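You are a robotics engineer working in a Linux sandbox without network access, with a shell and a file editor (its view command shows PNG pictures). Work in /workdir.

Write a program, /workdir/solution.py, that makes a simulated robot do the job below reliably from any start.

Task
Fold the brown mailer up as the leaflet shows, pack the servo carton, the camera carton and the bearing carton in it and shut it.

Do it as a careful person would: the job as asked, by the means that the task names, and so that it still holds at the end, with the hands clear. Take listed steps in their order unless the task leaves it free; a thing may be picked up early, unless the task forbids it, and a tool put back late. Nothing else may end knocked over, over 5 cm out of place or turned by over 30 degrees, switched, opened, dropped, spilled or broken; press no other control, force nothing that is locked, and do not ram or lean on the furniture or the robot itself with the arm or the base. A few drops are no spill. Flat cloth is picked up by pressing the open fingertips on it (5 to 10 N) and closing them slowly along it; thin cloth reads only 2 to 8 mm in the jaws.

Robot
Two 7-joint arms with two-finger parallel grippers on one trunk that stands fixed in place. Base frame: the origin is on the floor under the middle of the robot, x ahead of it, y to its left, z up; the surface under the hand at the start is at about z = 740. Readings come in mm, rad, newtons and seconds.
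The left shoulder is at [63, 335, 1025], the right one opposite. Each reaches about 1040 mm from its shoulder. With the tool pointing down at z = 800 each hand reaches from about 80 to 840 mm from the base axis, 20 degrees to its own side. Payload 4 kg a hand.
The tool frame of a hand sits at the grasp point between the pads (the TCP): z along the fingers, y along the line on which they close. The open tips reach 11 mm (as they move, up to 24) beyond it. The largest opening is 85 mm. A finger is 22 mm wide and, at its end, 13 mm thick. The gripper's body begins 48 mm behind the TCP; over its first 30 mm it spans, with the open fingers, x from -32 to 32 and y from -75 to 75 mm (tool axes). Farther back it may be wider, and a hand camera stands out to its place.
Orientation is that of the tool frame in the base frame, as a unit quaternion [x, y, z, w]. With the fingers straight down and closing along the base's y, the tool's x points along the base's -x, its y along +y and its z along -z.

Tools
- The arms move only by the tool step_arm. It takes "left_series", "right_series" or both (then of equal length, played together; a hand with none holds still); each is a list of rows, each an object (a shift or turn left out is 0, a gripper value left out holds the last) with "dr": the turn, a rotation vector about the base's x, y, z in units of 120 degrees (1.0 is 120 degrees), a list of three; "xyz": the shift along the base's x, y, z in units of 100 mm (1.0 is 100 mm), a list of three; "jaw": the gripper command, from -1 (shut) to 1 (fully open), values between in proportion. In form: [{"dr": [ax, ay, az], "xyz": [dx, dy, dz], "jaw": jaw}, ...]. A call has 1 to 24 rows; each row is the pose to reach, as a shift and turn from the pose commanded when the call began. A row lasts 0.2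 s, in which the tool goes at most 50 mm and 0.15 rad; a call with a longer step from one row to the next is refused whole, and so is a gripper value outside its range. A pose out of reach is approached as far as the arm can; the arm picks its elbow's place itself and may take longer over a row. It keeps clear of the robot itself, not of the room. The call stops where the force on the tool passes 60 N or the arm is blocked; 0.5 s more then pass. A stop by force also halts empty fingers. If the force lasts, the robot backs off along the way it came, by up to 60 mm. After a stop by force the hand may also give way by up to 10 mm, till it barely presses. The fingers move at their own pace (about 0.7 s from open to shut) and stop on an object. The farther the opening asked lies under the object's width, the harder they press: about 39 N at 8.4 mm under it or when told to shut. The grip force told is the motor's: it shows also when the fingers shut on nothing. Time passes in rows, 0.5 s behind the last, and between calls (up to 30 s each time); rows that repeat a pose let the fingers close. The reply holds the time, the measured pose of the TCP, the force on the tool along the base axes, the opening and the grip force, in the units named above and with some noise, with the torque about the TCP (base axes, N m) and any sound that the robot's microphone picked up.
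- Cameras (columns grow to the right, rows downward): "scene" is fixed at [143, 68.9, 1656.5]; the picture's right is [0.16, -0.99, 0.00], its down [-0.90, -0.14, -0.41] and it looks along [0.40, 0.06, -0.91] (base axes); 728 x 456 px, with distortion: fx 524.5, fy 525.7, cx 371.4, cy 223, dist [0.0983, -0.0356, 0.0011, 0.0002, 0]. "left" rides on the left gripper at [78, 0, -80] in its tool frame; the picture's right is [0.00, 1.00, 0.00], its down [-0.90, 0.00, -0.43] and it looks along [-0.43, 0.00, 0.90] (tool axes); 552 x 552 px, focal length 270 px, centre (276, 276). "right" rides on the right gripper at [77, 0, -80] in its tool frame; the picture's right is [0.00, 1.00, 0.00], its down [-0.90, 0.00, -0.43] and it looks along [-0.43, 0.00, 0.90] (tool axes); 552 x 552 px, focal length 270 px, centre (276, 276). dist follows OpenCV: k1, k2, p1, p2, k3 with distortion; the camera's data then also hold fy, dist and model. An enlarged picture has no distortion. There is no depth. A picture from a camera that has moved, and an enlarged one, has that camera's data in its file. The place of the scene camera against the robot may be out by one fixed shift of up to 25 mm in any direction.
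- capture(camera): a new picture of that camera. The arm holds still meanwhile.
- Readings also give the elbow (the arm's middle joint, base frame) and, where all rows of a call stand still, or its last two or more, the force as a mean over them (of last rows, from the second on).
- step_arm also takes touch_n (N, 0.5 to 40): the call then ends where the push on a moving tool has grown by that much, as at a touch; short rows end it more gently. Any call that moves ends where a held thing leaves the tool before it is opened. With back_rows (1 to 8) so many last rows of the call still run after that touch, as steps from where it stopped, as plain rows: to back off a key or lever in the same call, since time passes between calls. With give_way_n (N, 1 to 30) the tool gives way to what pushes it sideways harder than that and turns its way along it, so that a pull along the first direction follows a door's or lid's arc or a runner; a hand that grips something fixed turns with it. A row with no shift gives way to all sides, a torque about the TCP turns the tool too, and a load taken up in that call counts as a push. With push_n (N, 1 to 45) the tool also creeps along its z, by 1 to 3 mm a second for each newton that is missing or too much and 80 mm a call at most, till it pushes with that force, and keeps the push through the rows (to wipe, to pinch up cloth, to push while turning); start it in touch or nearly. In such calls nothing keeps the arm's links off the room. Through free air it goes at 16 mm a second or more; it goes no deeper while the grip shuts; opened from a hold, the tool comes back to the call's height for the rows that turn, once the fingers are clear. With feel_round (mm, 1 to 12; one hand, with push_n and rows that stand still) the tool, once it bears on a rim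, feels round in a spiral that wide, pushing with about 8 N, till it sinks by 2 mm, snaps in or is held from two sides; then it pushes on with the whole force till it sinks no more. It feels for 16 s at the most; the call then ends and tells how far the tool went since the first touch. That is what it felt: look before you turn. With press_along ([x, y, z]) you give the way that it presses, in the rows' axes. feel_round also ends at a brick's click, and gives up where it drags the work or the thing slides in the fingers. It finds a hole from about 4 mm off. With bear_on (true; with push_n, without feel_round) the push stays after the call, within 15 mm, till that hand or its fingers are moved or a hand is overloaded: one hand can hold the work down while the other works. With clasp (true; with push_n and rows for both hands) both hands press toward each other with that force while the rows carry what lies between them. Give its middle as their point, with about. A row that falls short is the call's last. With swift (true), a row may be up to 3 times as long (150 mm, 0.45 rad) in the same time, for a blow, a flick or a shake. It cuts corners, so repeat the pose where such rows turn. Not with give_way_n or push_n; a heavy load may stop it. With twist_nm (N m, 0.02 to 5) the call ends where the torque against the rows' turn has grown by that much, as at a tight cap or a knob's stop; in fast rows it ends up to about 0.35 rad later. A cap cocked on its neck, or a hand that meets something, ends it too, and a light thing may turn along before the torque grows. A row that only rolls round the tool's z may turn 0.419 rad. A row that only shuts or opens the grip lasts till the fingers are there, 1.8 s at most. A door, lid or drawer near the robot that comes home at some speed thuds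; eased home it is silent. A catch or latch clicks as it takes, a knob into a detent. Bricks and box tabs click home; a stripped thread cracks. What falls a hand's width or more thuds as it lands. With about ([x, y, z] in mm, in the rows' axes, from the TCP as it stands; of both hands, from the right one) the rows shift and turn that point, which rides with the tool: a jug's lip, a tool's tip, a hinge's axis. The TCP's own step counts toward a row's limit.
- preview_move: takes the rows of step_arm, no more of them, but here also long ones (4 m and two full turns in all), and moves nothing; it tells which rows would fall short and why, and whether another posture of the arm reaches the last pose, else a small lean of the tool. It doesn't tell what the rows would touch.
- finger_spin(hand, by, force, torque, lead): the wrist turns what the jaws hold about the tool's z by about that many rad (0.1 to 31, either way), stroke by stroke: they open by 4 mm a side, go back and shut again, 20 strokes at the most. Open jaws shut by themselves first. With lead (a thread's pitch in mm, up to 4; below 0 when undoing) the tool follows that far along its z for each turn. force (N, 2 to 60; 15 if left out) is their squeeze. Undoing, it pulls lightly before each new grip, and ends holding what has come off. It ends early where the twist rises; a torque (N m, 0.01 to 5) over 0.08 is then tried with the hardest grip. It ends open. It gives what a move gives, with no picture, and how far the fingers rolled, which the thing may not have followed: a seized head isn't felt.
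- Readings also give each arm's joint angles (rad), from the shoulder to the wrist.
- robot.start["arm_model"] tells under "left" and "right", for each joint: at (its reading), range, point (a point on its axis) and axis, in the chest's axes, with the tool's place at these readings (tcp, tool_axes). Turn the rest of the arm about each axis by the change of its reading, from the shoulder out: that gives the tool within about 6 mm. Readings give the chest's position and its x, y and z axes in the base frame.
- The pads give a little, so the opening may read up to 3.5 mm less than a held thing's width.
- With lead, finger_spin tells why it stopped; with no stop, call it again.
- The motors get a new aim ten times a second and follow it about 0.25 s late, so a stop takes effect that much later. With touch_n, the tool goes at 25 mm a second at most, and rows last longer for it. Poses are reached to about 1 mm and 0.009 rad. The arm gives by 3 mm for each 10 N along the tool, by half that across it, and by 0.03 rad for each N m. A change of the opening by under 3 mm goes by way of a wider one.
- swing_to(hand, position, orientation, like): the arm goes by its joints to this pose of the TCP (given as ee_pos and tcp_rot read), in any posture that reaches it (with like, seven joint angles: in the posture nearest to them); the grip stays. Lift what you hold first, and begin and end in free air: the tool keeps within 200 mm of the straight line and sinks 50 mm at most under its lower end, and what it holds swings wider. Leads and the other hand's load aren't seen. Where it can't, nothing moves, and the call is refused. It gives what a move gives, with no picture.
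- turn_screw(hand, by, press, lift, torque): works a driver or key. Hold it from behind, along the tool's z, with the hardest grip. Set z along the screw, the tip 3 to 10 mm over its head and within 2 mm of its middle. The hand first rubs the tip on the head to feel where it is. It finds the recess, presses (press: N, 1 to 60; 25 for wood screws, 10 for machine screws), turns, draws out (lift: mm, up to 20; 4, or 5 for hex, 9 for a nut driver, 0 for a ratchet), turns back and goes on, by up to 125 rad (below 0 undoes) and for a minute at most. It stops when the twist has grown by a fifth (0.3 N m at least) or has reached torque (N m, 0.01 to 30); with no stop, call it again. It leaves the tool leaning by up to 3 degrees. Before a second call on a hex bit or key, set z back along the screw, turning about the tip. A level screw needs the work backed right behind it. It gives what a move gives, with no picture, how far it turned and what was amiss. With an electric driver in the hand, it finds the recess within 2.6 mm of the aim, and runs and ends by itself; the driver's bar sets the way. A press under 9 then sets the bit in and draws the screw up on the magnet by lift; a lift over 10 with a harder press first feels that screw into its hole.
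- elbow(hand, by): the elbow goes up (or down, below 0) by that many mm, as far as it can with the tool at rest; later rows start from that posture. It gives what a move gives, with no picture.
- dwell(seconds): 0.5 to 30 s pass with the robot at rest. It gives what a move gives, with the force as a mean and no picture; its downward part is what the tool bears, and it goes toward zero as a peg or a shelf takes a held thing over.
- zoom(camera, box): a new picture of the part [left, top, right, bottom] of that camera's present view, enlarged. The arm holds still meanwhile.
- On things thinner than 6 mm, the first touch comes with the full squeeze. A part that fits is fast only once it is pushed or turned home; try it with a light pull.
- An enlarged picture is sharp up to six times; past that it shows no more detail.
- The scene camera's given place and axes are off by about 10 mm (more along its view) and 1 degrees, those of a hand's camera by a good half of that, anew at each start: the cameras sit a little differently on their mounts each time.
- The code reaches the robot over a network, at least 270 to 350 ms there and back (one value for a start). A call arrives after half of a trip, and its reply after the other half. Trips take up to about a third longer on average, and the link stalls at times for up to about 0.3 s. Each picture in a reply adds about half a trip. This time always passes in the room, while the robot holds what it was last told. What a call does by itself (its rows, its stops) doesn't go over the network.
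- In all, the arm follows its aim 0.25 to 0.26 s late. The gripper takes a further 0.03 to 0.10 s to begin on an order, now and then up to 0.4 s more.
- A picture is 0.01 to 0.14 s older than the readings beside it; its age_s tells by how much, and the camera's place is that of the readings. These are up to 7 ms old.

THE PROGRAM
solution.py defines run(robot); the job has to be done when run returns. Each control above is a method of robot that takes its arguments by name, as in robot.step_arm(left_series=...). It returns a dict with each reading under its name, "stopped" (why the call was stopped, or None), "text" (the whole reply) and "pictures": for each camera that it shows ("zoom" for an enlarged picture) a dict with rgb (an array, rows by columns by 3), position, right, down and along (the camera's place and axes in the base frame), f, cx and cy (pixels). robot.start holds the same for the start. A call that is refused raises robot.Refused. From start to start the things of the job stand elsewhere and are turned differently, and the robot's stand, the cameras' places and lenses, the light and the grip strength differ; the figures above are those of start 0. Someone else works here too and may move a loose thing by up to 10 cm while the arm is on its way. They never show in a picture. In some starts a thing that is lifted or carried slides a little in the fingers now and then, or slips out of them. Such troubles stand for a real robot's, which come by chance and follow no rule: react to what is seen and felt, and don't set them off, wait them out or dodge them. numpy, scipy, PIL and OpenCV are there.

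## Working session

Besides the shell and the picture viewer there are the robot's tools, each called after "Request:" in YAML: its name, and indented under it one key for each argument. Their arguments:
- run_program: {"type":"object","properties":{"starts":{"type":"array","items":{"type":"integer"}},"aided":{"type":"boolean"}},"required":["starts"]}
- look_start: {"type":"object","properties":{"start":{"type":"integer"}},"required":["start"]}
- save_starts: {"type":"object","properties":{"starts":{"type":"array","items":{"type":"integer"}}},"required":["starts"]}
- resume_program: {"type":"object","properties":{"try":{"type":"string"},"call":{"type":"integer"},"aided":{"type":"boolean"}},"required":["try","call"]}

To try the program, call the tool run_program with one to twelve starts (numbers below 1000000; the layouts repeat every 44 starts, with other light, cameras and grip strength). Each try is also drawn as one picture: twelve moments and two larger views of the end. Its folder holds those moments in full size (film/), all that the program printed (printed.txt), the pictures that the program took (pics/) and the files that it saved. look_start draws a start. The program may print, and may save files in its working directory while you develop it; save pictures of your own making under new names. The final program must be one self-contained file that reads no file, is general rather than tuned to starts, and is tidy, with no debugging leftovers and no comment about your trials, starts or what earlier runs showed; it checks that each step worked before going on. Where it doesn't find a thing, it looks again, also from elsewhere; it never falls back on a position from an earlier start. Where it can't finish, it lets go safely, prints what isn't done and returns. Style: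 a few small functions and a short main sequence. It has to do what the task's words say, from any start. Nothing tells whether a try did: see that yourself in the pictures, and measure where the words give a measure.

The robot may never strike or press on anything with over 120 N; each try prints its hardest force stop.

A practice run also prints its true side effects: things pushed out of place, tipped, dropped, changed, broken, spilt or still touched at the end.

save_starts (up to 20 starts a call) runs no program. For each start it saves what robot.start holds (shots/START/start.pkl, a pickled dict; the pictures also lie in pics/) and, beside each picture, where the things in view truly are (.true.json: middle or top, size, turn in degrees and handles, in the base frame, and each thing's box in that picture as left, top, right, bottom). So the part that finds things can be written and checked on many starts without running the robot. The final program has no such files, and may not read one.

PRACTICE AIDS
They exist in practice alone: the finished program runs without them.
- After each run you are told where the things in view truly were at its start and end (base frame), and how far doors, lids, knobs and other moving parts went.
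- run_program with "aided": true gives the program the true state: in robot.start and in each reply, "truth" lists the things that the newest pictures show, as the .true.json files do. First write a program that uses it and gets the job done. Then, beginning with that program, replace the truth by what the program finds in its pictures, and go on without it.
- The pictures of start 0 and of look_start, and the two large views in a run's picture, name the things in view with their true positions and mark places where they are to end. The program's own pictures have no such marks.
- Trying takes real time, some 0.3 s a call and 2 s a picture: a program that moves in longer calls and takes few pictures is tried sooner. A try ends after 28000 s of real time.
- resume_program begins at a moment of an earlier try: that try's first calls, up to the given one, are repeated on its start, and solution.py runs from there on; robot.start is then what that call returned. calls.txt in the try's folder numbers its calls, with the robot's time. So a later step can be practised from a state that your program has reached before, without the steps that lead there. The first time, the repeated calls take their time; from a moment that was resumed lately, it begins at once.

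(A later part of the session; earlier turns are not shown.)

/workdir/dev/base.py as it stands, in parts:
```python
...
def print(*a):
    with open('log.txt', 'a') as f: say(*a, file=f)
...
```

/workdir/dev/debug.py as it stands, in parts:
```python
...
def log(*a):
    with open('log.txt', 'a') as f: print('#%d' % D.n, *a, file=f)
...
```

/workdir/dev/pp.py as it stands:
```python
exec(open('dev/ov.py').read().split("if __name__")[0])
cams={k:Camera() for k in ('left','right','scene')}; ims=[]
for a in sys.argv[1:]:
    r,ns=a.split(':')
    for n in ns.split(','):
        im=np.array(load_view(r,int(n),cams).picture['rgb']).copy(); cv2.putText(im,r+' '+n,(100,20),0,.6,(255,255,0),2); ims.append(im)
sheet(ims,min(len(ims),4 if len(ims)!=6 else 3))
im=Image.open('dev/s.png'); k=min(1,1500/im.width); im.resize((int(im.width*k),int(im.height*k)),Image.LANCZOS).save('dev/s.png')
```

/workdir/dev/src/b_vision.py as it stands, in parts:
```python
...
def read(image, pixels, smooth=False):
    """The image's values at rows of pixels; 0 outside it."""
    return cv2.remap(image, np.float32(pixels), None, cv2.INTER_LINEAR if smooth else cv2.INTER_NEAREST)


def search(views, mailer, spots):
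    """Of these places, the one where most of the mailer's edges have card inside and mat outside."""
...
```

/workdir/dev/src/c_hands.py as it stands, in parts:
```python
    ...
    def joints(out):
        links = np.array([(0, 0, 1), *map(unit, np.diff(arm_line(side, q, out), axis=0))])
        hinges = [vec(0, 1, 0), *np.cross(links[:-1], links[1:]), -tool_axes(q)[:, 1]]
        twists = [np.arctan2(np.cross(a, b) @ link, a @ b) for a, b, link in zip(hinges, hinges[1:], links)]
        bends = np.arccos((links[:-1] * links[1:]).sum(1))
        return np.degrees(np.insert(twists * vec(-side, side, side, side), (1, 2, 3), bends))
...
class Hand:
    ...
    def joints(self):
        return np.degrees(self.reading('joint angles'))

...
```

```bash
cd /workdir && for s in 21 29 30 23; do echo == $s; W=140 dev/L 070_start$s 16 '  fit|held-stop|STEP (17|19|21|22|23)|confirm (left|right|tuck)' | sed -E 's/\) *, *([0-9]+)\)/ tilt \1/; s/\[[-0-9. ]+\] err//' | grep -v "FAILED the .* not in the fingers" | awk '!/carton/ || prev!=$3 || 1 {print; prev=$3}' | uniq -f1 | head -70; done
```

```text
== 21
#379 STEP 16 put_in right camera 22 -10 2.5
#384 carton camera  [1.5 -0.5 -0.2] [54.7, -358.2, 8. ] tilt 0
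#386 carton camera  [1. -1. -0.2] [54.7, -358.2, 8. ] tilt 0
#406 carton camera  [2.5 0. 0. ] [20.3, -10.4, 10. ] tilt 0
#416 carton camera  [3.5 0. 0. ] [19.6, -47.1, 10. ] tilt 0
#416 STEP 18 put_in right bearing -14 14 2.5
#419 carton bearing  [2.5 -1. 0.5] [-119.3, -316.1, 8. ] tilt 0
#421 carton bearing  [2. -1. 0.5] [-119.3, -316.1, 8. ] tilt 0
#432 DROP bearing -80 14 85
#447 carton bearing  [2.5 -0.5 0.2] [-82.8, 9.4, 8. ] tilt 0
#449 carton bearing  [2. -1. -0.5] [-81.9, 9.2, 8. ] tilt 0
#467 carton bearing  [1.5 -1.5 1.5] [-13.2, 15.1, 10. ] tilt 0
#477 carton bearing  [1.5 -1. 0.8] [-14.1, 49. , 10. ] tilt 0
#477 STEP 20 put_in right servo 4 4.5 10.5
#480 carton servo  [1.5 -0.5 0.8] [-15.5, -308.5, 10. ] tilt 0
#482 carton servo  [1.5 -0.5 0. ] [-15.5, -308.5, 10. ] tilt 0
#493 DROP servo -96 -35.5 46
#508 carton servo  [2. -1. 0.] [-96.5, -35.7, 10. ] tilt 0
#510 carton servo  [1.5 -1.5 0. ] [-96.5, -35.7, 10. ] tilt 0
#528 carton servo  [2. -1. 0.] [4. , 4.3, 13. ] tilt 0
#609 STEP 24 shut right
#629 confirm lid 81 | Fr 88/82 Ba 91/88 Li 80/81 Tu 98/88 LW 101/90 LO 90/91 LR 86/85 LI 93/95 RFE 89/88 RBE 90/90 RW 92/90 RO 90/90 RR 89/8
#629 FAILED the lid crease stands at 81 degrees [-16 91 59] F[-3 2 30] [111 -99 151] F[0 0 1] 
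#665 confirm lid 92 | Fr 88/88 Ba 91/88 Li 91/92 Tu 88/88 LW 93/90 LO 90/90 LR 86/85 LI 93/95 RW 92/90 RO 90/90 RR 89/85 RI 91/95
#665 STEP 25 square_ends right
#688 confirm lid 93 | Fr 91/91 Ba 90/88 Li 93/93 Tu 87/88 LW 93/90 LO 90/90 LR 86/85 LI 93/95 RW 92/90 RO 90/90 RR 88/85 RI 91/95
#693 END
== 29
#333 STEP 16 put_in right camera 22 -10 2.5
#339 carton camera  [1.5 0. 0.2] [74. , -402.2, 8. ] tilt 0
#341 carton camera  [2. -0.5 -0.5] [74. , -402.2, 8. ] tilt 0
#352 DROP camera -42 -10 85
#367 carton camera  [1.5 1. 0. ] [-7.9, -8.5, 10. ] tilt 180
#367 STRAIGHTEN camera [-8.6 -8.1 0.1]
#380 carton camera  [1.5 0. 0. ] [23.6, -9.1, 10. ] tilt 180
#389 carton camera  [2. 0.5 0. ] [22.2, -44.6, 10. ] tilt 180
#389 STEP 18 put_in right bearing -14 14 2.5
#393 carton bearing  [1. -0.5 -0.8] [175.2, -373.6, 8. ] tilt 0
#395 carton bearing  [0.5 -0.5 0. ] [175.2, -373.6, 8. ] tilt 0
#419 carton bearing  [0.5 1. 0. ] [-16.3, 14.7, 10. ] tilt 0
#428 carton bearing  [1.5 0.5 1.5] [-15.5, 52.4, 10. ] tilt 0
#428 STEP 20 put_in right servo 4 4.5 10.5
#431 carton servo  [0.5 0. 0. ] [103.1, -313.3, 10. ] tilt 0
#433 carton servo  [0.5 0.5 0. ] [103.1, -313.3, 10. ] tilt 0
#444 DROP servo -96 4.5 85
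#459 carton servo  [1.5 0. -0.5] [-95.1, 4.9, 10. ] tilt 0
#461 carton servo  [1. -0.5 -1.2] [-95.1, 4.9, 10. ] tilt 0
#478 carton servo  [1.5 0.5 0.2] [3.2, 5.5, 13. ] tilt 0
#556 STEP 24 shut right
#576 confirm lid 80 | Fr 88/81 Ba 91/88 Li 80/80 Tu 98/88 LW 98/90 LO 90/90 LR 85/85 LI 95/95 RFE 89/88 RBE 90/88 RW 92/90 RO 90/90 RR 86/85
#576 FAILED the lid crease stands at 80 degrees [-14 90 60] F[-2 2 28] [110 -99 152] F[0 0 0] 
#613 confirm lid 91 | Fr 88/88 Ba 91/87 Li 91/91 Tu 89/88 LW 92/90 LO 90/90 LR 85/85 LI 95/95 RW 92/90 RO 90/90 RR 86/85 RI 94/95
#613 STEP 25 square_ends right
#634 confirm lid 93 | Fr 91/92 Ba 89/88 Li 92/93 Tu 87/88 LW 92/90 LO 90/89 LR 85/85 LI 95/95 RW 92/90 RO 90/91 RR 85/85 RI 94/95
#639 END
== 30
#376 STEP 16 put_in right camera 22 -10 2.5
#381 carton camera  [1.5 -2. -0.5] [-90. , -290.2, 8. ] tilt 0
#383 carton camera  [1.5 -2. 0.2] [-90. , -290.2, 8. ] tilt 0
#385 carton camera  [1. -2. -0.5] [-90. , -290.2, 8. ] tilt 0
#396 DROP camera -28 -10 85
#411 carton camera  [1.5 -0.5 -0.5] [15.7, -12. , 10. ] tilt 180
#421 carton camera  [1. -2. -0.5] [17.5, -46.5, 10. ] tilt 180
#421 STEP 18 put_in right bearing -14 14 2.5
#425 carton bearing  [1. -1.5 0. ] [-151.3, -255.5, 8. ] tilt 0
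#427 carton bearing  [0.5 -1. 0.8] [-151.3, -255.5, 8. ] tilt 0
#438 DROP bearing -42 14 85
#453 carton bearing  [2.5 0. 0.5] [1.6, 21. , 10. ] tilt 180
#453 STRAIGHTEN bearing [1.4 22.8 6.6]
#466 carton bearing  [-1. -1.5 1.2] [-15.7, 12. , 10. ] tilt 180
#475 carton bearing  [-1. 0. -1.] [-17.2, 48.5, 10. ] tilt 180
#475 STEP 20 put_in right servo 4 4.5 10.5
#479 carton servo  [1.5 -1.5 0. ] [85.9, -293.7, 10. ] tilt 0
#481 carton servo  [1. -1.5 0. ] [85.9, -293.7, 10. ] tilt 0
#492 DROP servo -15 4.5 85
#507 carton servo  [0.5 0.5 0.5] [-13.3, 6.7, 13. ] tilt 0
#507 STRAIGHTEN servo [-15. 9.1 0.6]
#512 STOP stopped in row 9 (right hand): the force on the tool changed by as much as was asked; the commanded [-21 220 138] F[0 0 1] [-15 9 
#513 LOWER 15.6 over [-15 8 22] F[0 0 0]
#521 carton servo  [0.5 -1. 1.2] [5.7, 5.3, 13. ] tilt 0
#602 STEP 24 shut right
#622 confirm lid 79 | Fr 89/80 Ba 91/88 Li 79/79 Tu 99/88 LW 92/90 LO 90/90 LR 83/85 LI 96/95 RFE 89/88 RW 91/90 RO 90/89 RR 87/85 RI 93/95
#622 FAILED the lid crease stands at 79 degrees [-15 91 60] F[-3 2 31] [110 -98 150] F[-1 0 0] 
#658 confirm lid 78 | Fr 89/79 Ba 91/88 Li 78/78 Tu 99/88 LW 92/90 LO 90/90 LR 84/85 LI 96/95 RW 91/90 RO 90/89 RR 86/85 RI 93/95
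#658 FAILED the lid crease stands at 78 degrees [-16 91 60] F[-4 0 30] [111 -100 150] F[0 0 0] 
#694 confirm lid 92 | Fr 89/89 Ba 91/87 Li 91/92 Tu 88/88 LW 92/90 LO 90/90 LR 84/85 LI 96/95 RW 91/90 RO 90/89 RR 86/85 RI 93/95
#694 STEP 25 square_ends right
#717 confirm lid 92 | Fr 90/90 Ba 91/89 Li 91/92 Tu 88/88 LW 92/90 LO 90/90 LR 84/85 LI 96/95 RW 91/90 RO 90/89 RR 86/85 RI 93/95
#722 END
== 23
#373 STEP 16 put_in right camera 22 -10 2.5
#378 carton camera  [-1. 2.5 0. ] [-201.8, -229.5, 8. ] tilt 0
#380 carton camera  [-2. 1.5 0. ] [-201.8, -229.5, 8. ] tilt 0
#399 carton camera  [-1.5 2. 0.8] [-96.8, -161.4, 8. ] tilt 0
#401 carton camera  [-1.5 2. 0. ] [-96.8, -161.4, 8. ] tilt 0
#403 carton camera  [-2. 1. 0.] [-96.8, -161.4, 8. ] tilt 0
#414 DROP camera -62 -10 85
#429 carton camera  [-0.5 2. -0.5] [-107.8, 17.7, 8. ] tilt 180
#431 carton camera  [0. 2. -1.2] [-107.8, 17.7, 8. ] tilt 180
#433 carton camera  [-0.5 3. 1. ] [-107.8, 17.7, 8. ] tilt 180
#451 carton camera  [-1. 1.5 0. ] [21.5, -9.1, 10. ] tilt 180
#461 carton camera  [-1.5 2. -1. ] [21.2, -45.9, 10. ] tilt 180
#461 STEP 18 put_in right bearing -14 14 2.5
#464 carton bearing  [-1. 1.5 -0.5] [124.6, -318.2, 8. ] tilt 0
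#466 carton bearing  [-2. 2. -0.5] [124.6, -318.2, 8. ] tilt 0
#485 carton bearing  [-0.5 2.5 -0.8] [-13.9, 15.5, 10. ] tilt 0
#495 carton bearing  [-0.5 3. 0. ] [-16. , 50.9, 10. ] tilt 0
#495 STEP 20 put_in right servo 4 4.5 10.5
#500 carton servo  [0. 1. -0.5] [32.3, -309.2, 10. ] tilt 0
#502 carton servo  [0. 1. 0.2] [32.3, -309.2, 10. ] tilt 0
#513 DROP servo -62 4.5 85
#529 carton servo  [-1. 23.5 -88. ] [-78.9, 4.9, 28. ] tilt 90
#532 carton servo  [-2. 21. -89.5] [-78.9, 4.9, 28. ] tilt 90
#534 carton servo  [-6.5 25. -79. ] [-78.9, 4.9, 28. ] tilt 90
#552 carton servo  [-3.5 18. 87. ] [-70.4, 7.3, 28. ] tilt 90
#555 carton servo  [-11.5 39. 77.2] [-70.4, 7.3, 28. ] tilt 90
#558 carton servo  [4. 18. 84.] [-70.4, 7.3, 28. ] tilt 90
#561 carton servo  [10. -29.5 89.2] [-70.4, 7.3, 28. ] tilt 90
#563 carton servo  [6.5 -14. 75. ] [-70.4, 7.3, 28. ] tilt 90
#566 carton servo  [0.5 34.5 84. ] [-70.4, 7.3, 28. ] tilt 90
#568 carton servo  [-2. 17. -88.5] [-70.4, 7.3, 28. ] tilt 90
#571 carton servo  [-3. 19. 88.5] [-70.4, 7.3, 28. ] tilt 90
#571 FAILED the servo carton does not stay in its place [-20 221 140] F[1 1 0] [-77 20 95] F[0 0 0] 
#585 carton servo  [-2. 20.5 87.8] [-70.4, 7.3, 28. ] tilt 90
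#587 carton servo  [-13. 37. 80.2] [-70.4, 7.3, 28. ] tilt 90
#591 carton servo  [-1. 15.5 67.5] [-70.4, 7.3, 28. ] tilt 90
#594 carton servo  [3. 23. 76.5] [-70.4, 7.3, 28. ] tilt 90
#597 carton servo  [-3. 37. 87.] [-70.4, 7.3, 28. ] tilt 90
#601 carton servo  [-1.5 16.5 87.8] [-70.4, 7.3, 28. ] tilt 90
#604 carton servo  [12. -28.5 -86.2] [-70.4, 7.3, 28. ] tilt 90
#606 carton servo  [11. -14. 82.5] [-70.4, 7.3, 28. ] tilt 90
#606 FAILED the servo carton does not stay in its place [-20 221 140] F[0 0 0] [-73 -28 97] F[-1 1 0] 
#619 carton servo  [-4. 32. 89.2] [-70.4, 7.3, 28. ] tilt 90
#621 carton servo  [-2. 18. 87.8] [-70.4, 7.3, 28. ] tilt 90
#624 carton servo  [12. -28.5 -85.5] [-70.4, 7.3, 28. ] tilt 90
#626 carton servo  [12.5 -14.5 84.8] [-70.4, 7.3, 28. ] tilt 90
#630 carton servo  [-4. 29.5 88.5] [-70.4, 7.3, 28. ] tilt 90
#632 carton servo  [-2. 18.5 87.8] [-70.4, 7.3, 28. ] tilt 90
#634 carton servo  [-12. 37.5 78.8] [-70.4, 7.3, 28. ] tilt 90
#637 carton servo  [3.5 18.5 84. ] [-70.4, 7.3, 28. ] tilt 90
#637 FAILED the servo carton does not stay in its place [-21 219 140] F[0 0 1] [-82 42 96] F[0 0 0] 
#646 END
```

```bash
cd /workdir && dev/J 070_start21 612 627; echo; dev/J 070_start21 650 662; echo; dev/J 070_start30 607 619; echo;  dev/J 070_start30 644 655;  echo;  dev/J 070_start30 680 691; for s in 18 19 20 21 26 27 28 29 30 7 22; do echo $s $(grep "confirm left wing" runs/070_start$s/log.txt | grep -oE "LW [0-9]+") $(grep "confirm right wing" runs/070_start$s/log.txt | grep -oE "(RW|Tu) [0-9]+") $(grep "carton bearing" runs/070_start$s/log.txt | tail -1 | grep -oE "array\(\[[^]]*\]") $(grep "carton camera" runs/070_start$s/log.txt | tail -1 | grep -oE "array\(\[[^]]*\]"); done
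```

```text
#613 | [-15 92 68] F[1 0 0] | [109 -101 149] F[0 -1 0] 
#614 | [-16 91 61] F[-1 -1 1] | [109 -101 149] F[0 0 0] 
#615 | [-14 90 60] F[-3 2 25] | [108 -101 150] F[0 0 0] 
#616 | [-14 90 60] F[-4 4 30] | [109 -100 150] F[-1 0 1] 
#618 | [-15 91 60] F[-4 3 30] | [92 -15 151] F[0 0 0] 
#619 | [-15 91 59] F[-3 3 30] | [-29 -15 117] F[1 0 1] 
#620 | [-15 91 59] F[-4 2 30] | [-39 -14 117] F[0 0 1] 
#621 | [-15 90 59] F[-5 3 31] | [-18 -15 101] F[-3 0 3] 
#622 | [-15 90 59] F[-3 2 30] | [-25 -15 82] F[1 1 1] 
#623 | [-15 90 59] F[-5 2 30] | [-43 -15 77] F[2 0 2] 
#624 | [-15 90 59] F[-3 2 30] | [-40 -15 69] F[4 -1 14] 
#625 | dwell | [-15 90 59] F[-3 2 29] | [-40 -15 69] F[4 -1 13] 
#626 | [-15 90 59] F[-2 2 30] | [-46 -14 141] F[1 0 0] 
#627 | [-15 90 59] F[-3 2 30] | [110 -100 151] F[0 0 1] 

#650 | [-14 91 59] F[-5 4 30] | [-19 -221 150] F[-1 0 -1] 
#651 | [-14 91 59] F[-4 2 30] | [111 -190 149] F[0 0 0] 
#652 | [-14 91 59] F[-4 2 30] | [110 -100 149] F[0 0 0] 
#654 | [-16 92 59] F[-4 2 29] | [93 -16 151] F[1 0 0] 
#655 | [-16 92 59] F[-3 2 30] | [-29 -15 117] F[0 0 0] 
#656 | [-16 91 59] F[-3 2 29] | [-38 -16 118] F[0 0 0] 
#657 | [-16 91 59] F[-3 1 28] | [-17 -15 101] F[1 0 0] 
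#658 | [-16 91 59] F[-4 2 30] | [-25 -15 83] F[0 0 2] 
#659 | [-16 91 59] F[-4 2 29] | [-44 -14 76] F[-1 0 0] 
#660 | [-15 91 59] F[-3 1 29] | [-45 -14 62] F[-1 -1 2] 
#661 | dwell | [-15 91 59] F[-3 1 28] | [-45 -15 61] F[0 0 2] 
#662 | [-15 91 59] F[-3 3 31] | [-45 -15 150] F[0 -1 0] 

#607 | [-15 92 61] F[0 0 1] | [108 -100 149] F[0 0 0] 
#608 | [-14 90 60] F[-4 2 25] | [108 -100 150] F[0 0 0] 
#609 | [-14 90 60] F[-3 3 32] | [110 -100 150] F[0 0 0] 
#611 | [-15 91 60] F[-4 3 31] | [94 -16 150] F[0 1 1] 
#612 | [-15 90 60] F[-4 3 31] | [-30 -16 118] F[-1 1 2] 
#613 | [-15 90 60] F[-4 2 31] | [-39 -15 118] F[0 0 1] 
#614 | [-14 90 60] F[-4 2 31] | [-19 -14 102] F[-2 -1 1] 
#615 | [-14 90 60] F[-4 2 31] | [-25 -14 83] F[-2 -1 1] 
#616 | [-14 90 60] F[-3 2 31] | [-43 -14 76] F[1 0 1] 
#617 | [-14 90 60] F[-3 2 31] | [-39 -14 71] F[5 0 14] 
#618 | dwell | [-14 90 60] F[-3 2 31] | [-39 -14 71] F[5 0 14] 
#619 | [-14 90 60] F[-3 3 30] | [-44 -15 139] F[0 0 0] 

#644 | [-14 90 60] F[-4 3 30] | [108 -190 151] F[0 0 0] 
#645 | [-14 90 60] F[-5 2 30] | [110 -99 153] F[1 1 -1] 
#647 | [-15 91 60] F[-3 2 30] | [92 -15 151] F[-1 0 -1] 
#648 | [-15 91 60] F[-3 2 31] | [-27 -15 117] F[0 2 0] 
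#649 | [-15 91 60] F[-3 2 30] | [-37 -16 118] F[0 0 0] 
#650 | [-15 91 60] F[-3 2 30] | [-17 -14 102] F[0 0 -1] 
#651 | [-15 91 60] F[-3 1 29] | [-27 -14 88] F[-6 -3 6] 
#652 | [-15 91 60] F[-3 2 30] | [-44 -15 77] F[0 0 0] 
#653 | [-15 91 60] F[-3 2 29] | [-38 -14 70] F[4 -1 12] 
#654 | dwell | [-15 91 60] F[-3 2 29] | [-38 -14 70] F[5 -1 12] 
#655 | [-15 91 60] F[-3 1 29] | [-45 -14 140] F[0 0 0] 

#680 | [-14 90 60] F[-3 2 30] | [108 -192 149] F[1 0 0] 
#681 | [-14 90 60] F[-4 1 28] | [112 -100 150] F[0 0 0] 
#683 | [-14 91 60] F[-3 2 30] | [94 -15 151] F[0 -1 0] 
#684 | [-14 91 60] F[-4 2 31] | [-28 -14 116] F[0 0 0] 
#685 | [-14 91 60] F[-3 2 30] | [-37 -14 118] F[0 0 0] 
#686 | [-14 91 60] F[-3 2 30] | [-17 -14 100] F[0 0 0] 
#687 | [-14 91 60] F[-4 1 30] | [-23 -15 81] F[0 0 0] 
#688 | [-14 91 60] F[-3 1 30] | [-42 -15 75] F[0 0 1] 
#689 | [-14 91 60] F[-3 1 29] | [-43 -15 61] F[0 0 3] 
#690 | dwell | [-14 91 60] F[-3 1 29] | [-43 -15 61] F[0 0 3] 
#691 | [-14 91 60] F[-3 1 30] | [-46 -16 147] F[0 0 -1] 
18 LW 90 Tu 57 RW 90 array([-14. , 50.4, 10. ] array([ 21.4, -45. , 10. ]
19 LW 91 Tu 57 RW 90 array([-17.1, 49.6, 10. ] array([ 21. , -45.4, 10. ]
20 LW 91 Tu 57 RW 91 array([-14.7, 49.3, 10. ] array([ 15.2, -46.3, 10. ]
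21 LW 93 Tu 59 RW 92 array([-14.1, 49. , 10. ] array([ 19.6, -47.1, 10. ]
26 LW 90 Tu 56 RW 90 array([-13. , 50.2, 10. ] array([ 21.2, -45.9, 10. ]
27 LW 91 Tu 58 RW 91 array([-17.1, 48.2, 10. ] array([ 24.4, -47.5, 10. ]
28 LW 90 Tu 56 RW 90 array([-14.8, 49.7, 10. ] array([ 20.8, -44.8, 10. ]
29 LW 92 Tu 58 RW 92 array([-15.5, 52.4, 10. ] array([ 22.2, -44.6, 10. ]
30 LW 92 Tu 59 RW 91 array([-17.2, 48.5, 10. ] array([ 17.5, -46.5, 10. ]
7 LW 92 Tu 57 RW 93 array([-13.7, 49.1, 10. ] array([ 21.4, -45.4, 10. ]
22 LW 91 Tu 58 RW 91 array([-15.2, 49.7, 10. ] array([ 22.2, -46.2, 10. ]
```

```bash
cd /workdir && awk '/^def hold_ridge/,/^def lift_edge/' runs/068_start0/solution.py; awk '/^def shut/,/^# ------/' runs/068_start0/solution.py | head -60; for d in runs/06[678]_*; do echo $(basename $d) $(grep "carton bearing" $d/log.txt | tail -1 | grep -oE "array\(\[[^]]*\]") $(grep "confirm left wing" $d/log.txt | grep -oE "LW [0-9]+") $(grep -E "confirm lid" $d/log.txt | grep -oE "Li [0-9]+"); done | grep Li
```

```text
def hold_ridge(hand):
    def astride(x, y, z):
        return pose(x, y, z, 0, 18, 90, 40)

    if not hand.bearing:
        retire(hand.other)
        retire(hand)
        hand.travel(hand.placed(astride(-25, 220, 140)))
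        approach(hand, astride(-25, 105, 100))
        hand.work(astride(-25, 93, 69), mm=25)
    hold(hand, astride(-15, 93, 61), 69, 30)


def lift_edge(hand, edge, out, length, azimuth):
def shut(hand):
    """Tips the lid forward, guides the tuck in behind the front wall and presses the lid down."""
    def on_lid(slope, along, lean, gap, off=1, tilt=8):
        x = 55 - along * cos(slope) + off * sin(slope) - gap / 2 * cos(lean)
        z = 61.6 + along * sin(slope) + off * cos(slope) + gap / 2 * sin(lean) + 11 * sin(tilt)
        return pose(x, 15, z, lean, tilt, -90, gap)

    def behind(slope, off=1):
        return on_lid(slope, 88, 0, 0, off + 11.3 * sin(slope), np.interp(slope, [45, 80], [8, 22]))

    rig = hand.rig
    look_from_behind(hand)
    rig.station = None
    hand.work(behind(96, 17), mm=25)
    hand.work(*map(behind, np.linspace(96, 43, 14)), on_lid(37, 99, 0, 0), rest=1)
    hand.work(on_lid(43, 89, 0, 46), rest=3)
    hand.work(on_lid(43, 70, -12, 36), mm=3, rest=1)
    hand.work(*[on_lid(slope, 70, slope - 55, 36) for slope in range(41, 22, -2)], rest=1)
    hand.work(on_lid(18, 70, -18, 36), on_lid(13, 70, -5, 40), on_lid(10, 70, 0, 60), mm=3, rest=1)
    hand.work(on_lid(-3, 70, 0, 60), mm=3, rest=2)
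    rig.wait(5)
    if hand.force()[2] > 5:
        raise Failed('the lid does not go down')
    hand.travel(hand.placed(pose(-82, 30, 50, azimuth=-90)), 110)
    hand.work(pose(-61, 30, 50, azimuth=-90), mm=4, rest=2)
    hand.work(pose(-82, 30, 50, azimuth=-90))
    hand.travel(hand.placed(LOOKOUT))
    rig.mailer.expect({'front': 90, 'back': 88, 'tuck': 88}, 1.5)
    confirm(hand, 'lid', 92, 85)
    clear_hands(rig)
# ---------------------------------------------------------------- the job
def shut(hand):
    w = Hand.work
    def peek(self, *way, **k):
        w(self, *way, **k)
        if self is hand and hand.rig.station is None:
            f = self.force()
            self.rig.view('scene'); self.rig.view('left')
            log('PEEK', local(self), ' '.join('%s %.0f' % (short(c), D.truth[tname(c)]['now']) for c in ('front', 'back', 'lid', 'tuck', 'left wing', 'right wing') if tname(c) in D.truth and D.n - D.truth[tname(c)]['n'] < 3),
                [place([(*(D.truth[c + ' carton']['centre'][:2] - tspot()[:2]), D.truth[c + ' carton']['centre'][2] - 740)], (0, 0, -tspot()[2]))[0].round() for c in CARTONS if D.n - D.truth[c + ' carton']['n'] < 3])
    Hand.work = peek
    try: _shut(hand)
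    finally: Hand.work = w
066_start0 array([-15.2, 49.6, 10. ] LW 92 Li 51 Li 99
066_start10 array([-17.1, 50.9, 10. ] LW 90 Li 91
066_start14 array([-17.2, 49.9, 10. ] LW 90 Li 92
066_start25 array([-14.1, 49. , 10. ] LW 91 Li 89
066_start27 array([-13.9, 50. , 10. ] LW 92 Li 93
066_start29 array([-14. , 53.7, 10. ] LW 91 Li 93
066_start31 array([-13.5, 51.9, 10. ] LW 92 Li 92
066_start36 array([-12.7, 50.8, 10. ] LW 90 Li 92
066_start38 array([-14.8, 48. , 10. ] LW 91 Li 91
066_start66 array([-13. , 48.4, 10. ] LW 91 Li 51 Li 98
068_start0 array([-10.3, 48.9, 10. ] LW 91 Li 92
068_start10 array([-16.9, 47.7, 10. ] LW 91 Li 92
068_start14 array([-14.1, 50.5, 10. ] LW 90 Li 92
068_start15 array([-15. , 50.7, 10. ] LW 89 Li 98
068_start25 array([-14.5, 47.1, 10. ] LW 92 Li 91
068_start29 array([-10.7, 50. , 10. ] LW 90 Li 93
068_start38 array([-16.7, 50.1, 10. ] LW 91 Li 92
068_start4 array([-12.9, 49.8, 10. ] LW 90 Li 93
068_start54 array([-14.2, 50.9, 10. ] LW 91 Li 92
068_start66 array([-15.3, 48.2, 10. ] LW 91 Li 92
068_start69 array([-14.1, 49. , 10. ] LW 92 Li 92
```

```bash
cd /workdir && python3 dev/pp.py 070_21:628,629 070_30:621,622 070_29:575,576
```

```text
Traceback (most recent call last):
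  File "/workdir/dev/pp.py", line 6, in <module>
    im=np.array(load_view(r,int(n),cams).picture['rgb']).copy(); cv2.putText(im,r+' '+n,(100,20),0,.6,(255,255,0),2); ims.append(im)
                ~~~~~~~~~^^^^^^^^^^^^^^^
  File "<string>", line 12, in load_view
KeyError: 575
```

View /workdir/dev/s.png

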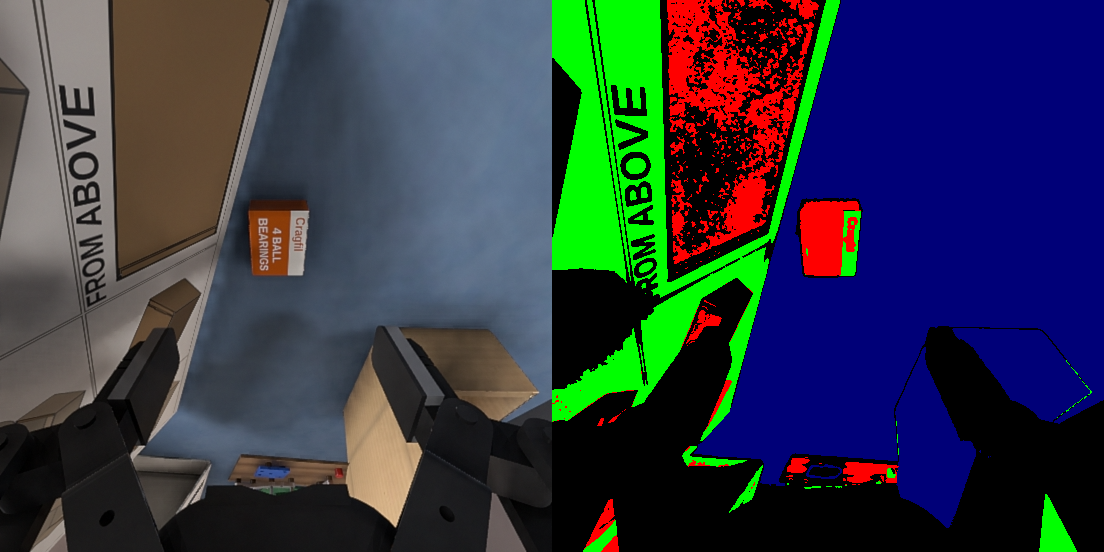

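```bash
cd /workdir && grep -E "^ *(62[5-9]|63[01]) " runs/070_start21/calls.txt | head; python3 dev/pp.py 070_21:628,629 070_30:621,622 2>&1 | tail -1; for s in 19 21; do n=$(grep "slid away" runs/070_start$s/log.txt | sed -E 's/#([0-9]+).*/\1/'); grep -B8 "slid away" runs/070_start$s/log.txt | sed -E 's/ +/ /g' | cut -c1-170; dev/J 070_start$s $((n-12)) $n; done; grep -B3 -A3 "STOP.*60 N" runs/070_start2[23]/log.txt | sed -E 's/ +/ /g; s/stopped in row//; s/the force on the tool passed.*from//' | cut -c6-190
```

```text
625 1331.9 s dwell
626 1333.5 s step_arm
627 1335.7 s step_arm
628 1336.0 s capture
629 1336.6 s capture
630 1338.8 s step_arm
631 1340.3 s step_arm
#193 fit 1 m 0.81 d 0.3 [465.4 146.9 12.1] err [ 0.4 -1.1 0.1] 
#193 fit 1 m 0.80 d 0.3 [465.4 147. 12.1] err [ 0.4 -1. 0.1] 
#193 confirm left back ear 88 | Fr 88/88 Ba 77/78 LFE -8/-7 LBE 90/88 RFE -8/-8
#193 STEP 8 fold_ear left front t=433 21:45:22
#196 fit 1 m 1.02 d 0.3 [465.5 147.2 11.8] err [ 0.5 -0.8 -0.2] 
#204 fit 1 m 0.97 d 0.3 [482.8 140.1 -2.3] err [-0.2 -0.9 -0.3] 
#204 fit 1 m 0.97 d 0.3 [482.8 140.1 -2.3] err [-0.2 -0.9 -0.3] 
#204 confirm left front ear 88 | Fr 88/88 Ba 77/75 Li 1/4 LFE 6/88 LBE 90/88 RFE -8/-7
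#204 FAILED the mailer has slid away [-82 163 68] F[0 0 0] [ -9 -12 3] F[10 -6 32] [-80. 88. -90. 121. 57. 55. 138.] [ 9. 82. -83. 84. 84. 68. 99.]
#194 | [22 168 109] F[1 0 0] | [-7 -15 3] F[-4 -6 32] 
#195 | [-84 172 110] F[0 0 0] | [-7 -15 3] F[-2 -7 32] 
#197 | [-83 120 18] F[0 -1 0] | [-7 -15 3] F[-5 -7 32] 
#198 | elbow | [-83 120 18] F[0 -1 0] | [-7 -15 3] F[-4 -6 32] 
#199 | [-30 66 18] F[-1 0 0] | [5 -22 3] F[12 -8 33] 
#200 | dwell | [-30 66 18] F[-1 1 0] | [4 -22 3] F[11 -9 33] 
#201 | [-24 129 18] F[-1 0 0] | [4 -20 3] F[10 -6 32] 
#202 | [-24 168 68] F[0 0 0] | [3 -20 3] F[10 -6 32] 
#164 fit 1 m 1.07 d 0.2 [465. 146.9 12.2] err [ 1. -0.1 0.2] 
#164 fit 1 m 1.07 d 0.2 [465. 146.9 12.2] err [ 1. -0.1 0.2] 
#164 confirm left back ear 88 | Fr 88/89 Ba 76/76 LFE -9/-9 LBE 90/88 RFE -9/-10
#164 STEP 8 fold_ear left front t=398 21:45:33
#167 fit 1 m 0.82 d 0.3 [465.4 146.8 12. ] err [ 1.4 -0.2 0. ] 
#175 fit 1 m 0.86 d 0.3 [483.5 138.2 -2.9] err [ 0.5 -0.8 0.1] 
#175 fit 1 m 0.86 d 0.3 [483.5 138.2 -2.9] err [ 0.5 -0.8 0.1] 
#175 confirm left front ear 88 | Fr 88/89 Ba 76/77 Li 1/7 LFE 6/88 LBE 90/88 RFE -9/-9
#175 FAILED the mailer has slid away [-85 165 67] F[ 0 1 -1] [-12 -11 2] F[ 7 -7 32] [-80. 89. -90. 121. 58. 55. 137.] [ 9. 84. -86. 84. 86. 70. 99.]
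#165 | [24 167 110] F[0 0 0] | [-7 -16 2] F[-4 -6 33] 
#166 | [-84 173 110] F[0 0 0] | [-7 -16 2] F[-4 -7 33] 
#168 | [-84 122 17] F[-1 -1 1] | [-7 -15 2] F[-4 -5 32] 
#169 | elbow | [-84 122 17] F[0 0 0] | [-7 -15 2] F[-4 -6 33] 
#170 | [-29 65 17] F[-1 0 -1] | [3 -22 2] F[10 -10 33] 
#171 | dwell | [-29 65 17] F[-1 0 0] | [2 -21 2] F[9 -9 33] 
#172 | [-25 127 17] F[1 -1 0] | [2 -20 2] F[8 -7 32] 
#173 | [-24 169 67] F[0 1 -1] | [2 -20 2] F[7 -7 32] 
070_start22/log.txt-#118 STEP 5 raise_back left t=268 21:41:28
070_start22/log.txt-#120 fit 1 m 1.11 d 0.2 [427.2 140.9 5. ] err [ 1.2 -0.1 0. ] 
070_start22/log.txt-#125 fit 1 m 1.17 d 0.4 [427.9 141.6 5. ] err [1.9 0.6 0. ] 
070_start22/log.txt:#130 STOP  3 (right hand):  [275 11 -1] F[0 1 0] [ 4 13 4] F[ 0 -1 4]
070_start22/log.txt-#137 fit 1 m 1.30 d 0.5 [426.2 143.4 5.6] err [1.2 0.4 0.6] 
070_start22/log.txt-#137 fit 1 m 1.30 d 0.5 [426.2 143.4 5.6] err [1.2 0.4 0.6] 
070_start22/log.txt-#137 confirm tuck 28 | Fr 88/90 Tu 26/28 LFE -8/-8 RFE -8/-8

070_start22/log.txt-#259 fit 1 m 1.09 d 0.8 [465.4 143. 11.8] err [ 0.4 0. -0.2] 
070_start22/log.txt-#259 confirm right inner 22 | Fr 88/86 Ba 84/82 Li 1/7 LFE 90/88 LBE 89/88 RFE 89/88 RBE 88/88 RI 21/22
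070_start22/log.txt-#262 fit 1 m 1.33 d 0.4 [465.5 142.9 11.8] err [ 0.5 0.9 -0.2] 
070_start22/log.txt:#267 STOP  4 (left hand):  [-7 15 3] F[-1 2 3] [ -11 -113 93] F[0 0 0]
070_start22/log.txt-#273 fit 1 m 1.53 d 0.3 [465.3 142.8 11.6] err [ 0.3 0.8 -0.4] 
070_start22/log.txt-#273 fit 1 m 1.50 d 0.3 [465.3 142.8 11.6] err [ 0.3 0.8 -0.4] 
070_start22/log.txt-#273 confirm right outer 42 | Fr 88/82 Ba 83/83 LFE 90/88 LBE 89/88 RFE 89/88 RBE 88/88 RO 42/42 RI 26/27

070_start23/log.txt-#68 STEP 2 raise_front t=137 21:40:44
070_start23/log.txt-#71 fit 1 m 0.97 d 0.3 [437.4 60.2 4.3] err [-0.6 0.2 -0.7] 
070_start23/log.txt-#76 fit 1 m 0.92 d 0.2 [437.7 61.4 4.4] err [-0.3 1.4 -0.6] 
070_start23/log.txt:#82 STOP  4 (left hand):  [ 34 -28 4] F[-2 7 34] [-119 -29 -2] F[-15 -1 5]
070_start23/log.txt-#89 fit 1 m 0.89 d 0.4 [444.7 59.5 3.9] err [-0.3 1.5 -0.1] 
070_start23/log.txt-#89 fit 1 m 0.89 d 0.4 [444.8 59.5 3.9] err [-0.2 1.5 -0.1] 
070_start23/log.txt-#89 confirm front 24 | Fr 25/24
```

View /workdir/dev/s.png

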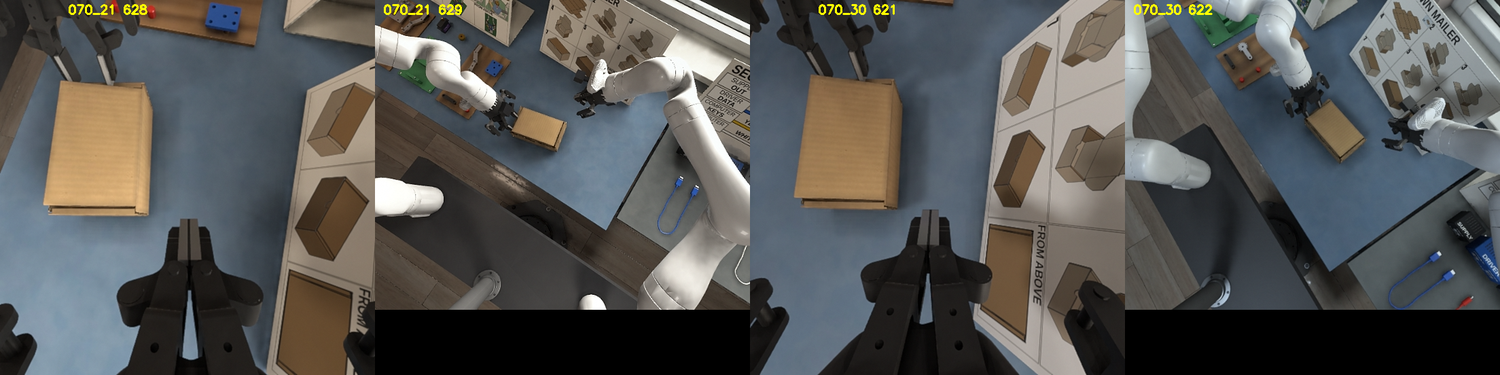

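```bash
cd /workdir && cat > dev/o14.py <<'E'
import glob,re,sys,numpy as np
for d in sorted(sum([glob.glob('runs/%s_*'%p) for p in sys.argv[1:]],[])):
    L=open(d+'/log.txt').read().split('\n'); J={int(l.split()[0][1:]):l for l in open(d+'/joints.txt')}
    out=[]
    for k in (7,8,9,10):
        i=[n for n,l in enumerate(L) if ' STEP %d '%k in l]
        if not i: continue
        i=i[0]; n0=int(L[i].split()[0][1:]); c=[l for l in L[i:] if ' confirm ' in l]
        if not c: continue
        n1=int(c[0].split()[0][1:]); prev=[l for l in L[:i] if ' confirm ' in l][-1]
        w='Ba' if k in(7,9) else 'Fr'; a=re.search(w+r' (\d+)',prev)
        dw=[n for n in range(n0,n1) if n in J and ' dwell' in J[n]]
        if not dw: continue
        def P(n):
            m=re.findall(r'\[ *(-?\d+) +(-?\d+) +(-?\d+)\] F\[ *(-?\d+) +(-?\d+) +(-?\d+)\]',J[n]); return np.array(m[1 if k<9 else 0],int)
        a0,a1=P(dw[0]-2 if dw[0]-2 in J else dw[0]-3),P(dw[0]-1)
        fits=[np.array(re.search(r'd [\d.]+ \[(.*?)\]',l).group(1).split(),float) for l in L[i:] if '  fit' in l and int(l.split()[0][1:])<=n1]
        out.append('%s%s h%2d,%2d m%4.1f'%(w,a and a.group(1),*(a1-a0)[:2],(fits[-1]-fits[0])[2]))
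    print(d[5:].ljust(12),' | '.join(out))
E
python3 dev/o14.py 068 069 070
```

```text
068_start0   Ba83 h 0, 0 m-0.2 | Fr87 h 0, 0 m 0.1 | Ba79 h 0, 0 m 0.0 | Fr80 h 0, 0 m 0.0
068_start10  Ba83 h 3, 0 m-1.9 | Fr87 h 0, 0 m-0.2 | Ba82 h 1, 0 m 0.1 | Fr78 h 0, 0 m 0.0
068_start13  Ba83 h 0, 0 m-0.1 | Fr87 h 1, 0 m-0.1 | Ba74 h 0, 0 m-0.1 | Fr79 h 0, 0 m 0.1
068_start14  Ba83 h 0, 1 m 0.0 | Fr86 h 0, 0 m 0.0 | Ba76 h 0, 0 m 0.0 | Fr78 h 0, 0 m 0.1
068_start15  Ba84 h 0, 1 m 0.1 | Fr87 h 0, 0 m 0.0 | Ba76 h 0, 0 m 0.2 | Fr78 h 0,-1 m 0.2
068_start25  Ba83 h 0, 0 m 0.0 | Fr86 h 0, 0 m-0.2 | Ba78 h 0, 0 m 0.0 | Fr78 h 0, 0 m 0.1
068_start29  Ba79 h 3,-1 m-2.8 | Fr88 h 0, 0 m 0.0 | Ba81 h 2, 1 m 3.0 | Fr82 h-1, 0 m 0.2
068_start38  Ba83 h 1, 0 m-0.9 | Fr86 h 0, 0 m-0.1 | Ba79 h 0, 0 m 0.3 | Fr76 h 0, 0 m 0.2
068_start4   Ba84 h 0, 1 m 0.0 | Fr88 h 2,-7 m 1.4 | Ba79 h 0, 0 m 0.2 | Fr77 h 0, 0 m 0.1
068_start54  Ba81 h 1, 0 m-2.0 | Fr87 h 0, 0 m-0.2 | Ba81 h 1, 0 m 1.9 | Fr78 h 0, 0 m 0.1
068_start66  Ba83 h 0, 0 m 0.1 | Fr88 h 0, 0 m 0.0 | Ba76 h 1, 0 m 0.0 | Fr80 h 0, 0 m 0.2
068_start69  Ba84 h 0, 0 m-0.1 | Fr88 h 0, 0 m 0.0 | Ba78 h 0, 0 m 0.1 | Fr79 h 0, 0 m 0.1
069_start1   Ba84 h 0, 0 m-0.9 | Fr86 h 0, 0 m-0.2 | Ba80 h 0,-1 m 0.1 | Fr78 h 0, 0 m 0.1
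069_start11  Ba76 h 3, 0 m-2.3 | Fr87 h 0, 1 m 0.0 | Ba80 h 0, 0 m 0.0 | Fr79 h 0, 0 m 0.1
069_start12  Ba83 h 0, 0 m 0.0 | Fr88 h 0, 0 m 0.1 | Ba75 h 0, 0 m 0.1 | Fr79 h 0, 0 m 0.1
069_start13  Ba83 h 0, 0 m 0.0 | Fr88 h 0, 0 m 0.0 | Ba74 h 0, 0 m 0.0 | Fr79 h 0, 0 m 0.1
069_start15  Ba81 h 0, 0 m 0.1 | Fr87 h 0, 0 m 0.0 | Ba75 h 1, 0 m 1.2 | Fr78 h 0, 0 m 0.1
069_start16  Ba82 h 1, 0 m-0.7 | Fr86 h 0, 0 m-0.1 | Ba71 h 0, 0 m 0.0 | Fr76 h 0,-1 m 0.1
069_start17  Ba81 h 3, 0 m-2.8 | Fr87 h 1,-5 m 0.5 | Ba81 h 2, 0 m 1.9 | Fr79 h 0, 0 m 0.1
069_start2   Ba84 h 0, 0 m-0.2 | Fr85 h 0, 0 m-0.2 | Ba78 h 0,-1 m 0.1 | Fr76 h 0, 0 m 0.0
069_start3   Ba83 h 0, 0 m 0.0 | Fr88 h 0, 1 m 0.1 | Ba76 h 0, 0 m 0.2 | Fr81 h 0,-1 m 0.2
069_start5   Ba83 h 0, 0 m 0.0 | Fr87 h 0, 0 m-0.1 | Ba75 h 0, 0 m 0.3 | Fr78 h 1, 0 m 0.2
069_start7   Ba83 h 0, 0 m-0.4 | Fr87 h 0, 0 m-0.1 | Ba72 h 0, 0 m 0.3 | Fr79 h 1, 0 m 0.1
069_start9   Ba83 h 0, 0 m 0.0 | Fr85 h 0, 0 m-0.2 | Ba75 h 0, 0 m 0.1 | Fr78 h 0, 0 m 0.1
070_start18  Ba83 h 0, 0 m 0.0 | Fr86 h 1, 0 m-0.1 | Ba74 h 0, 0 m 0.0 | Fr77 h 0, 0 m 0.1
070_start19  Ba83 h 0, 0 m 0.0 | Fr88 h12,-7 m-14.1 | Ba76 h 0, 0 m 0.0 | Fr76 h 0, 0 m 0.0
070_start20  Ba83 h 0, 0 m 0.0 | Fr83 h 1, 0 m-0.2 | Ba78 h 0, 0 m 0.2 | Fr75 h 0, 0 m 0.2
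070_start21  Ba83 h 0, 0 m-0.1 | Fr88 h10,-7 m-14.9 | Ba75 h 0, 0 m 0.1 | Fr80 h 0, 0 m 0.1
070_start22  Ba83 h 1, 0 m-0.3 | Fr88 h 0, 0 m 0.2 | Ba74 h 0,-1 m-0.1 | Fr80 h 0,-1 m 0.2
070_start23  Ba82 h 0, 0 m 0.0 | Fr88 h 0, 0 m 0.0 | Ba74 h 1, 0 m 0.2 | Fr78 h 0, 0 m 0.1
070_start26  Ba82 h 1, 0 m 0.0 | Fr87 h 0, 0 m-0.1 | Ba75 h 0, 0 m 0.1 | Fr79 h-1, 0 m 0.3
070_start27  Ba84 h 0, 1 m-0.2 | Fr88 h 0, 0 m 0.2 | Ba78 h 0, 0 m 0.2 | Fr79 h 0,-1 m 0.1
070_start28  Ba84 h 0, 0 m-0.1 | Fr87 h 0, 1 m 0.0 | Ba77 h 0, 0 m 0.2 | Fr77 h 0, 0 m 0.2
070_start29  Ba83 h 0, 0 m 0.1 | Fr88 h 0, 0 m 0.0 | Ba74 h 0, 0 m-0.1 | Fr81 h 0, 0 m 0.1
070_start30  Ba83 h 0, 0 m-0.2 | Fr89 h 4,-5 m-0.4 | Ba74 h 0, 0 m 0.3 | Fr78 h 1, 0 m 0.1
070_start7   Ba82 h 2, 0 m-1.8 | Fr88 h 0, 0 m 0.0 | Ba81 h 0, 0 m 0.0 | Fr80 h 0, 0 m 0.1
```

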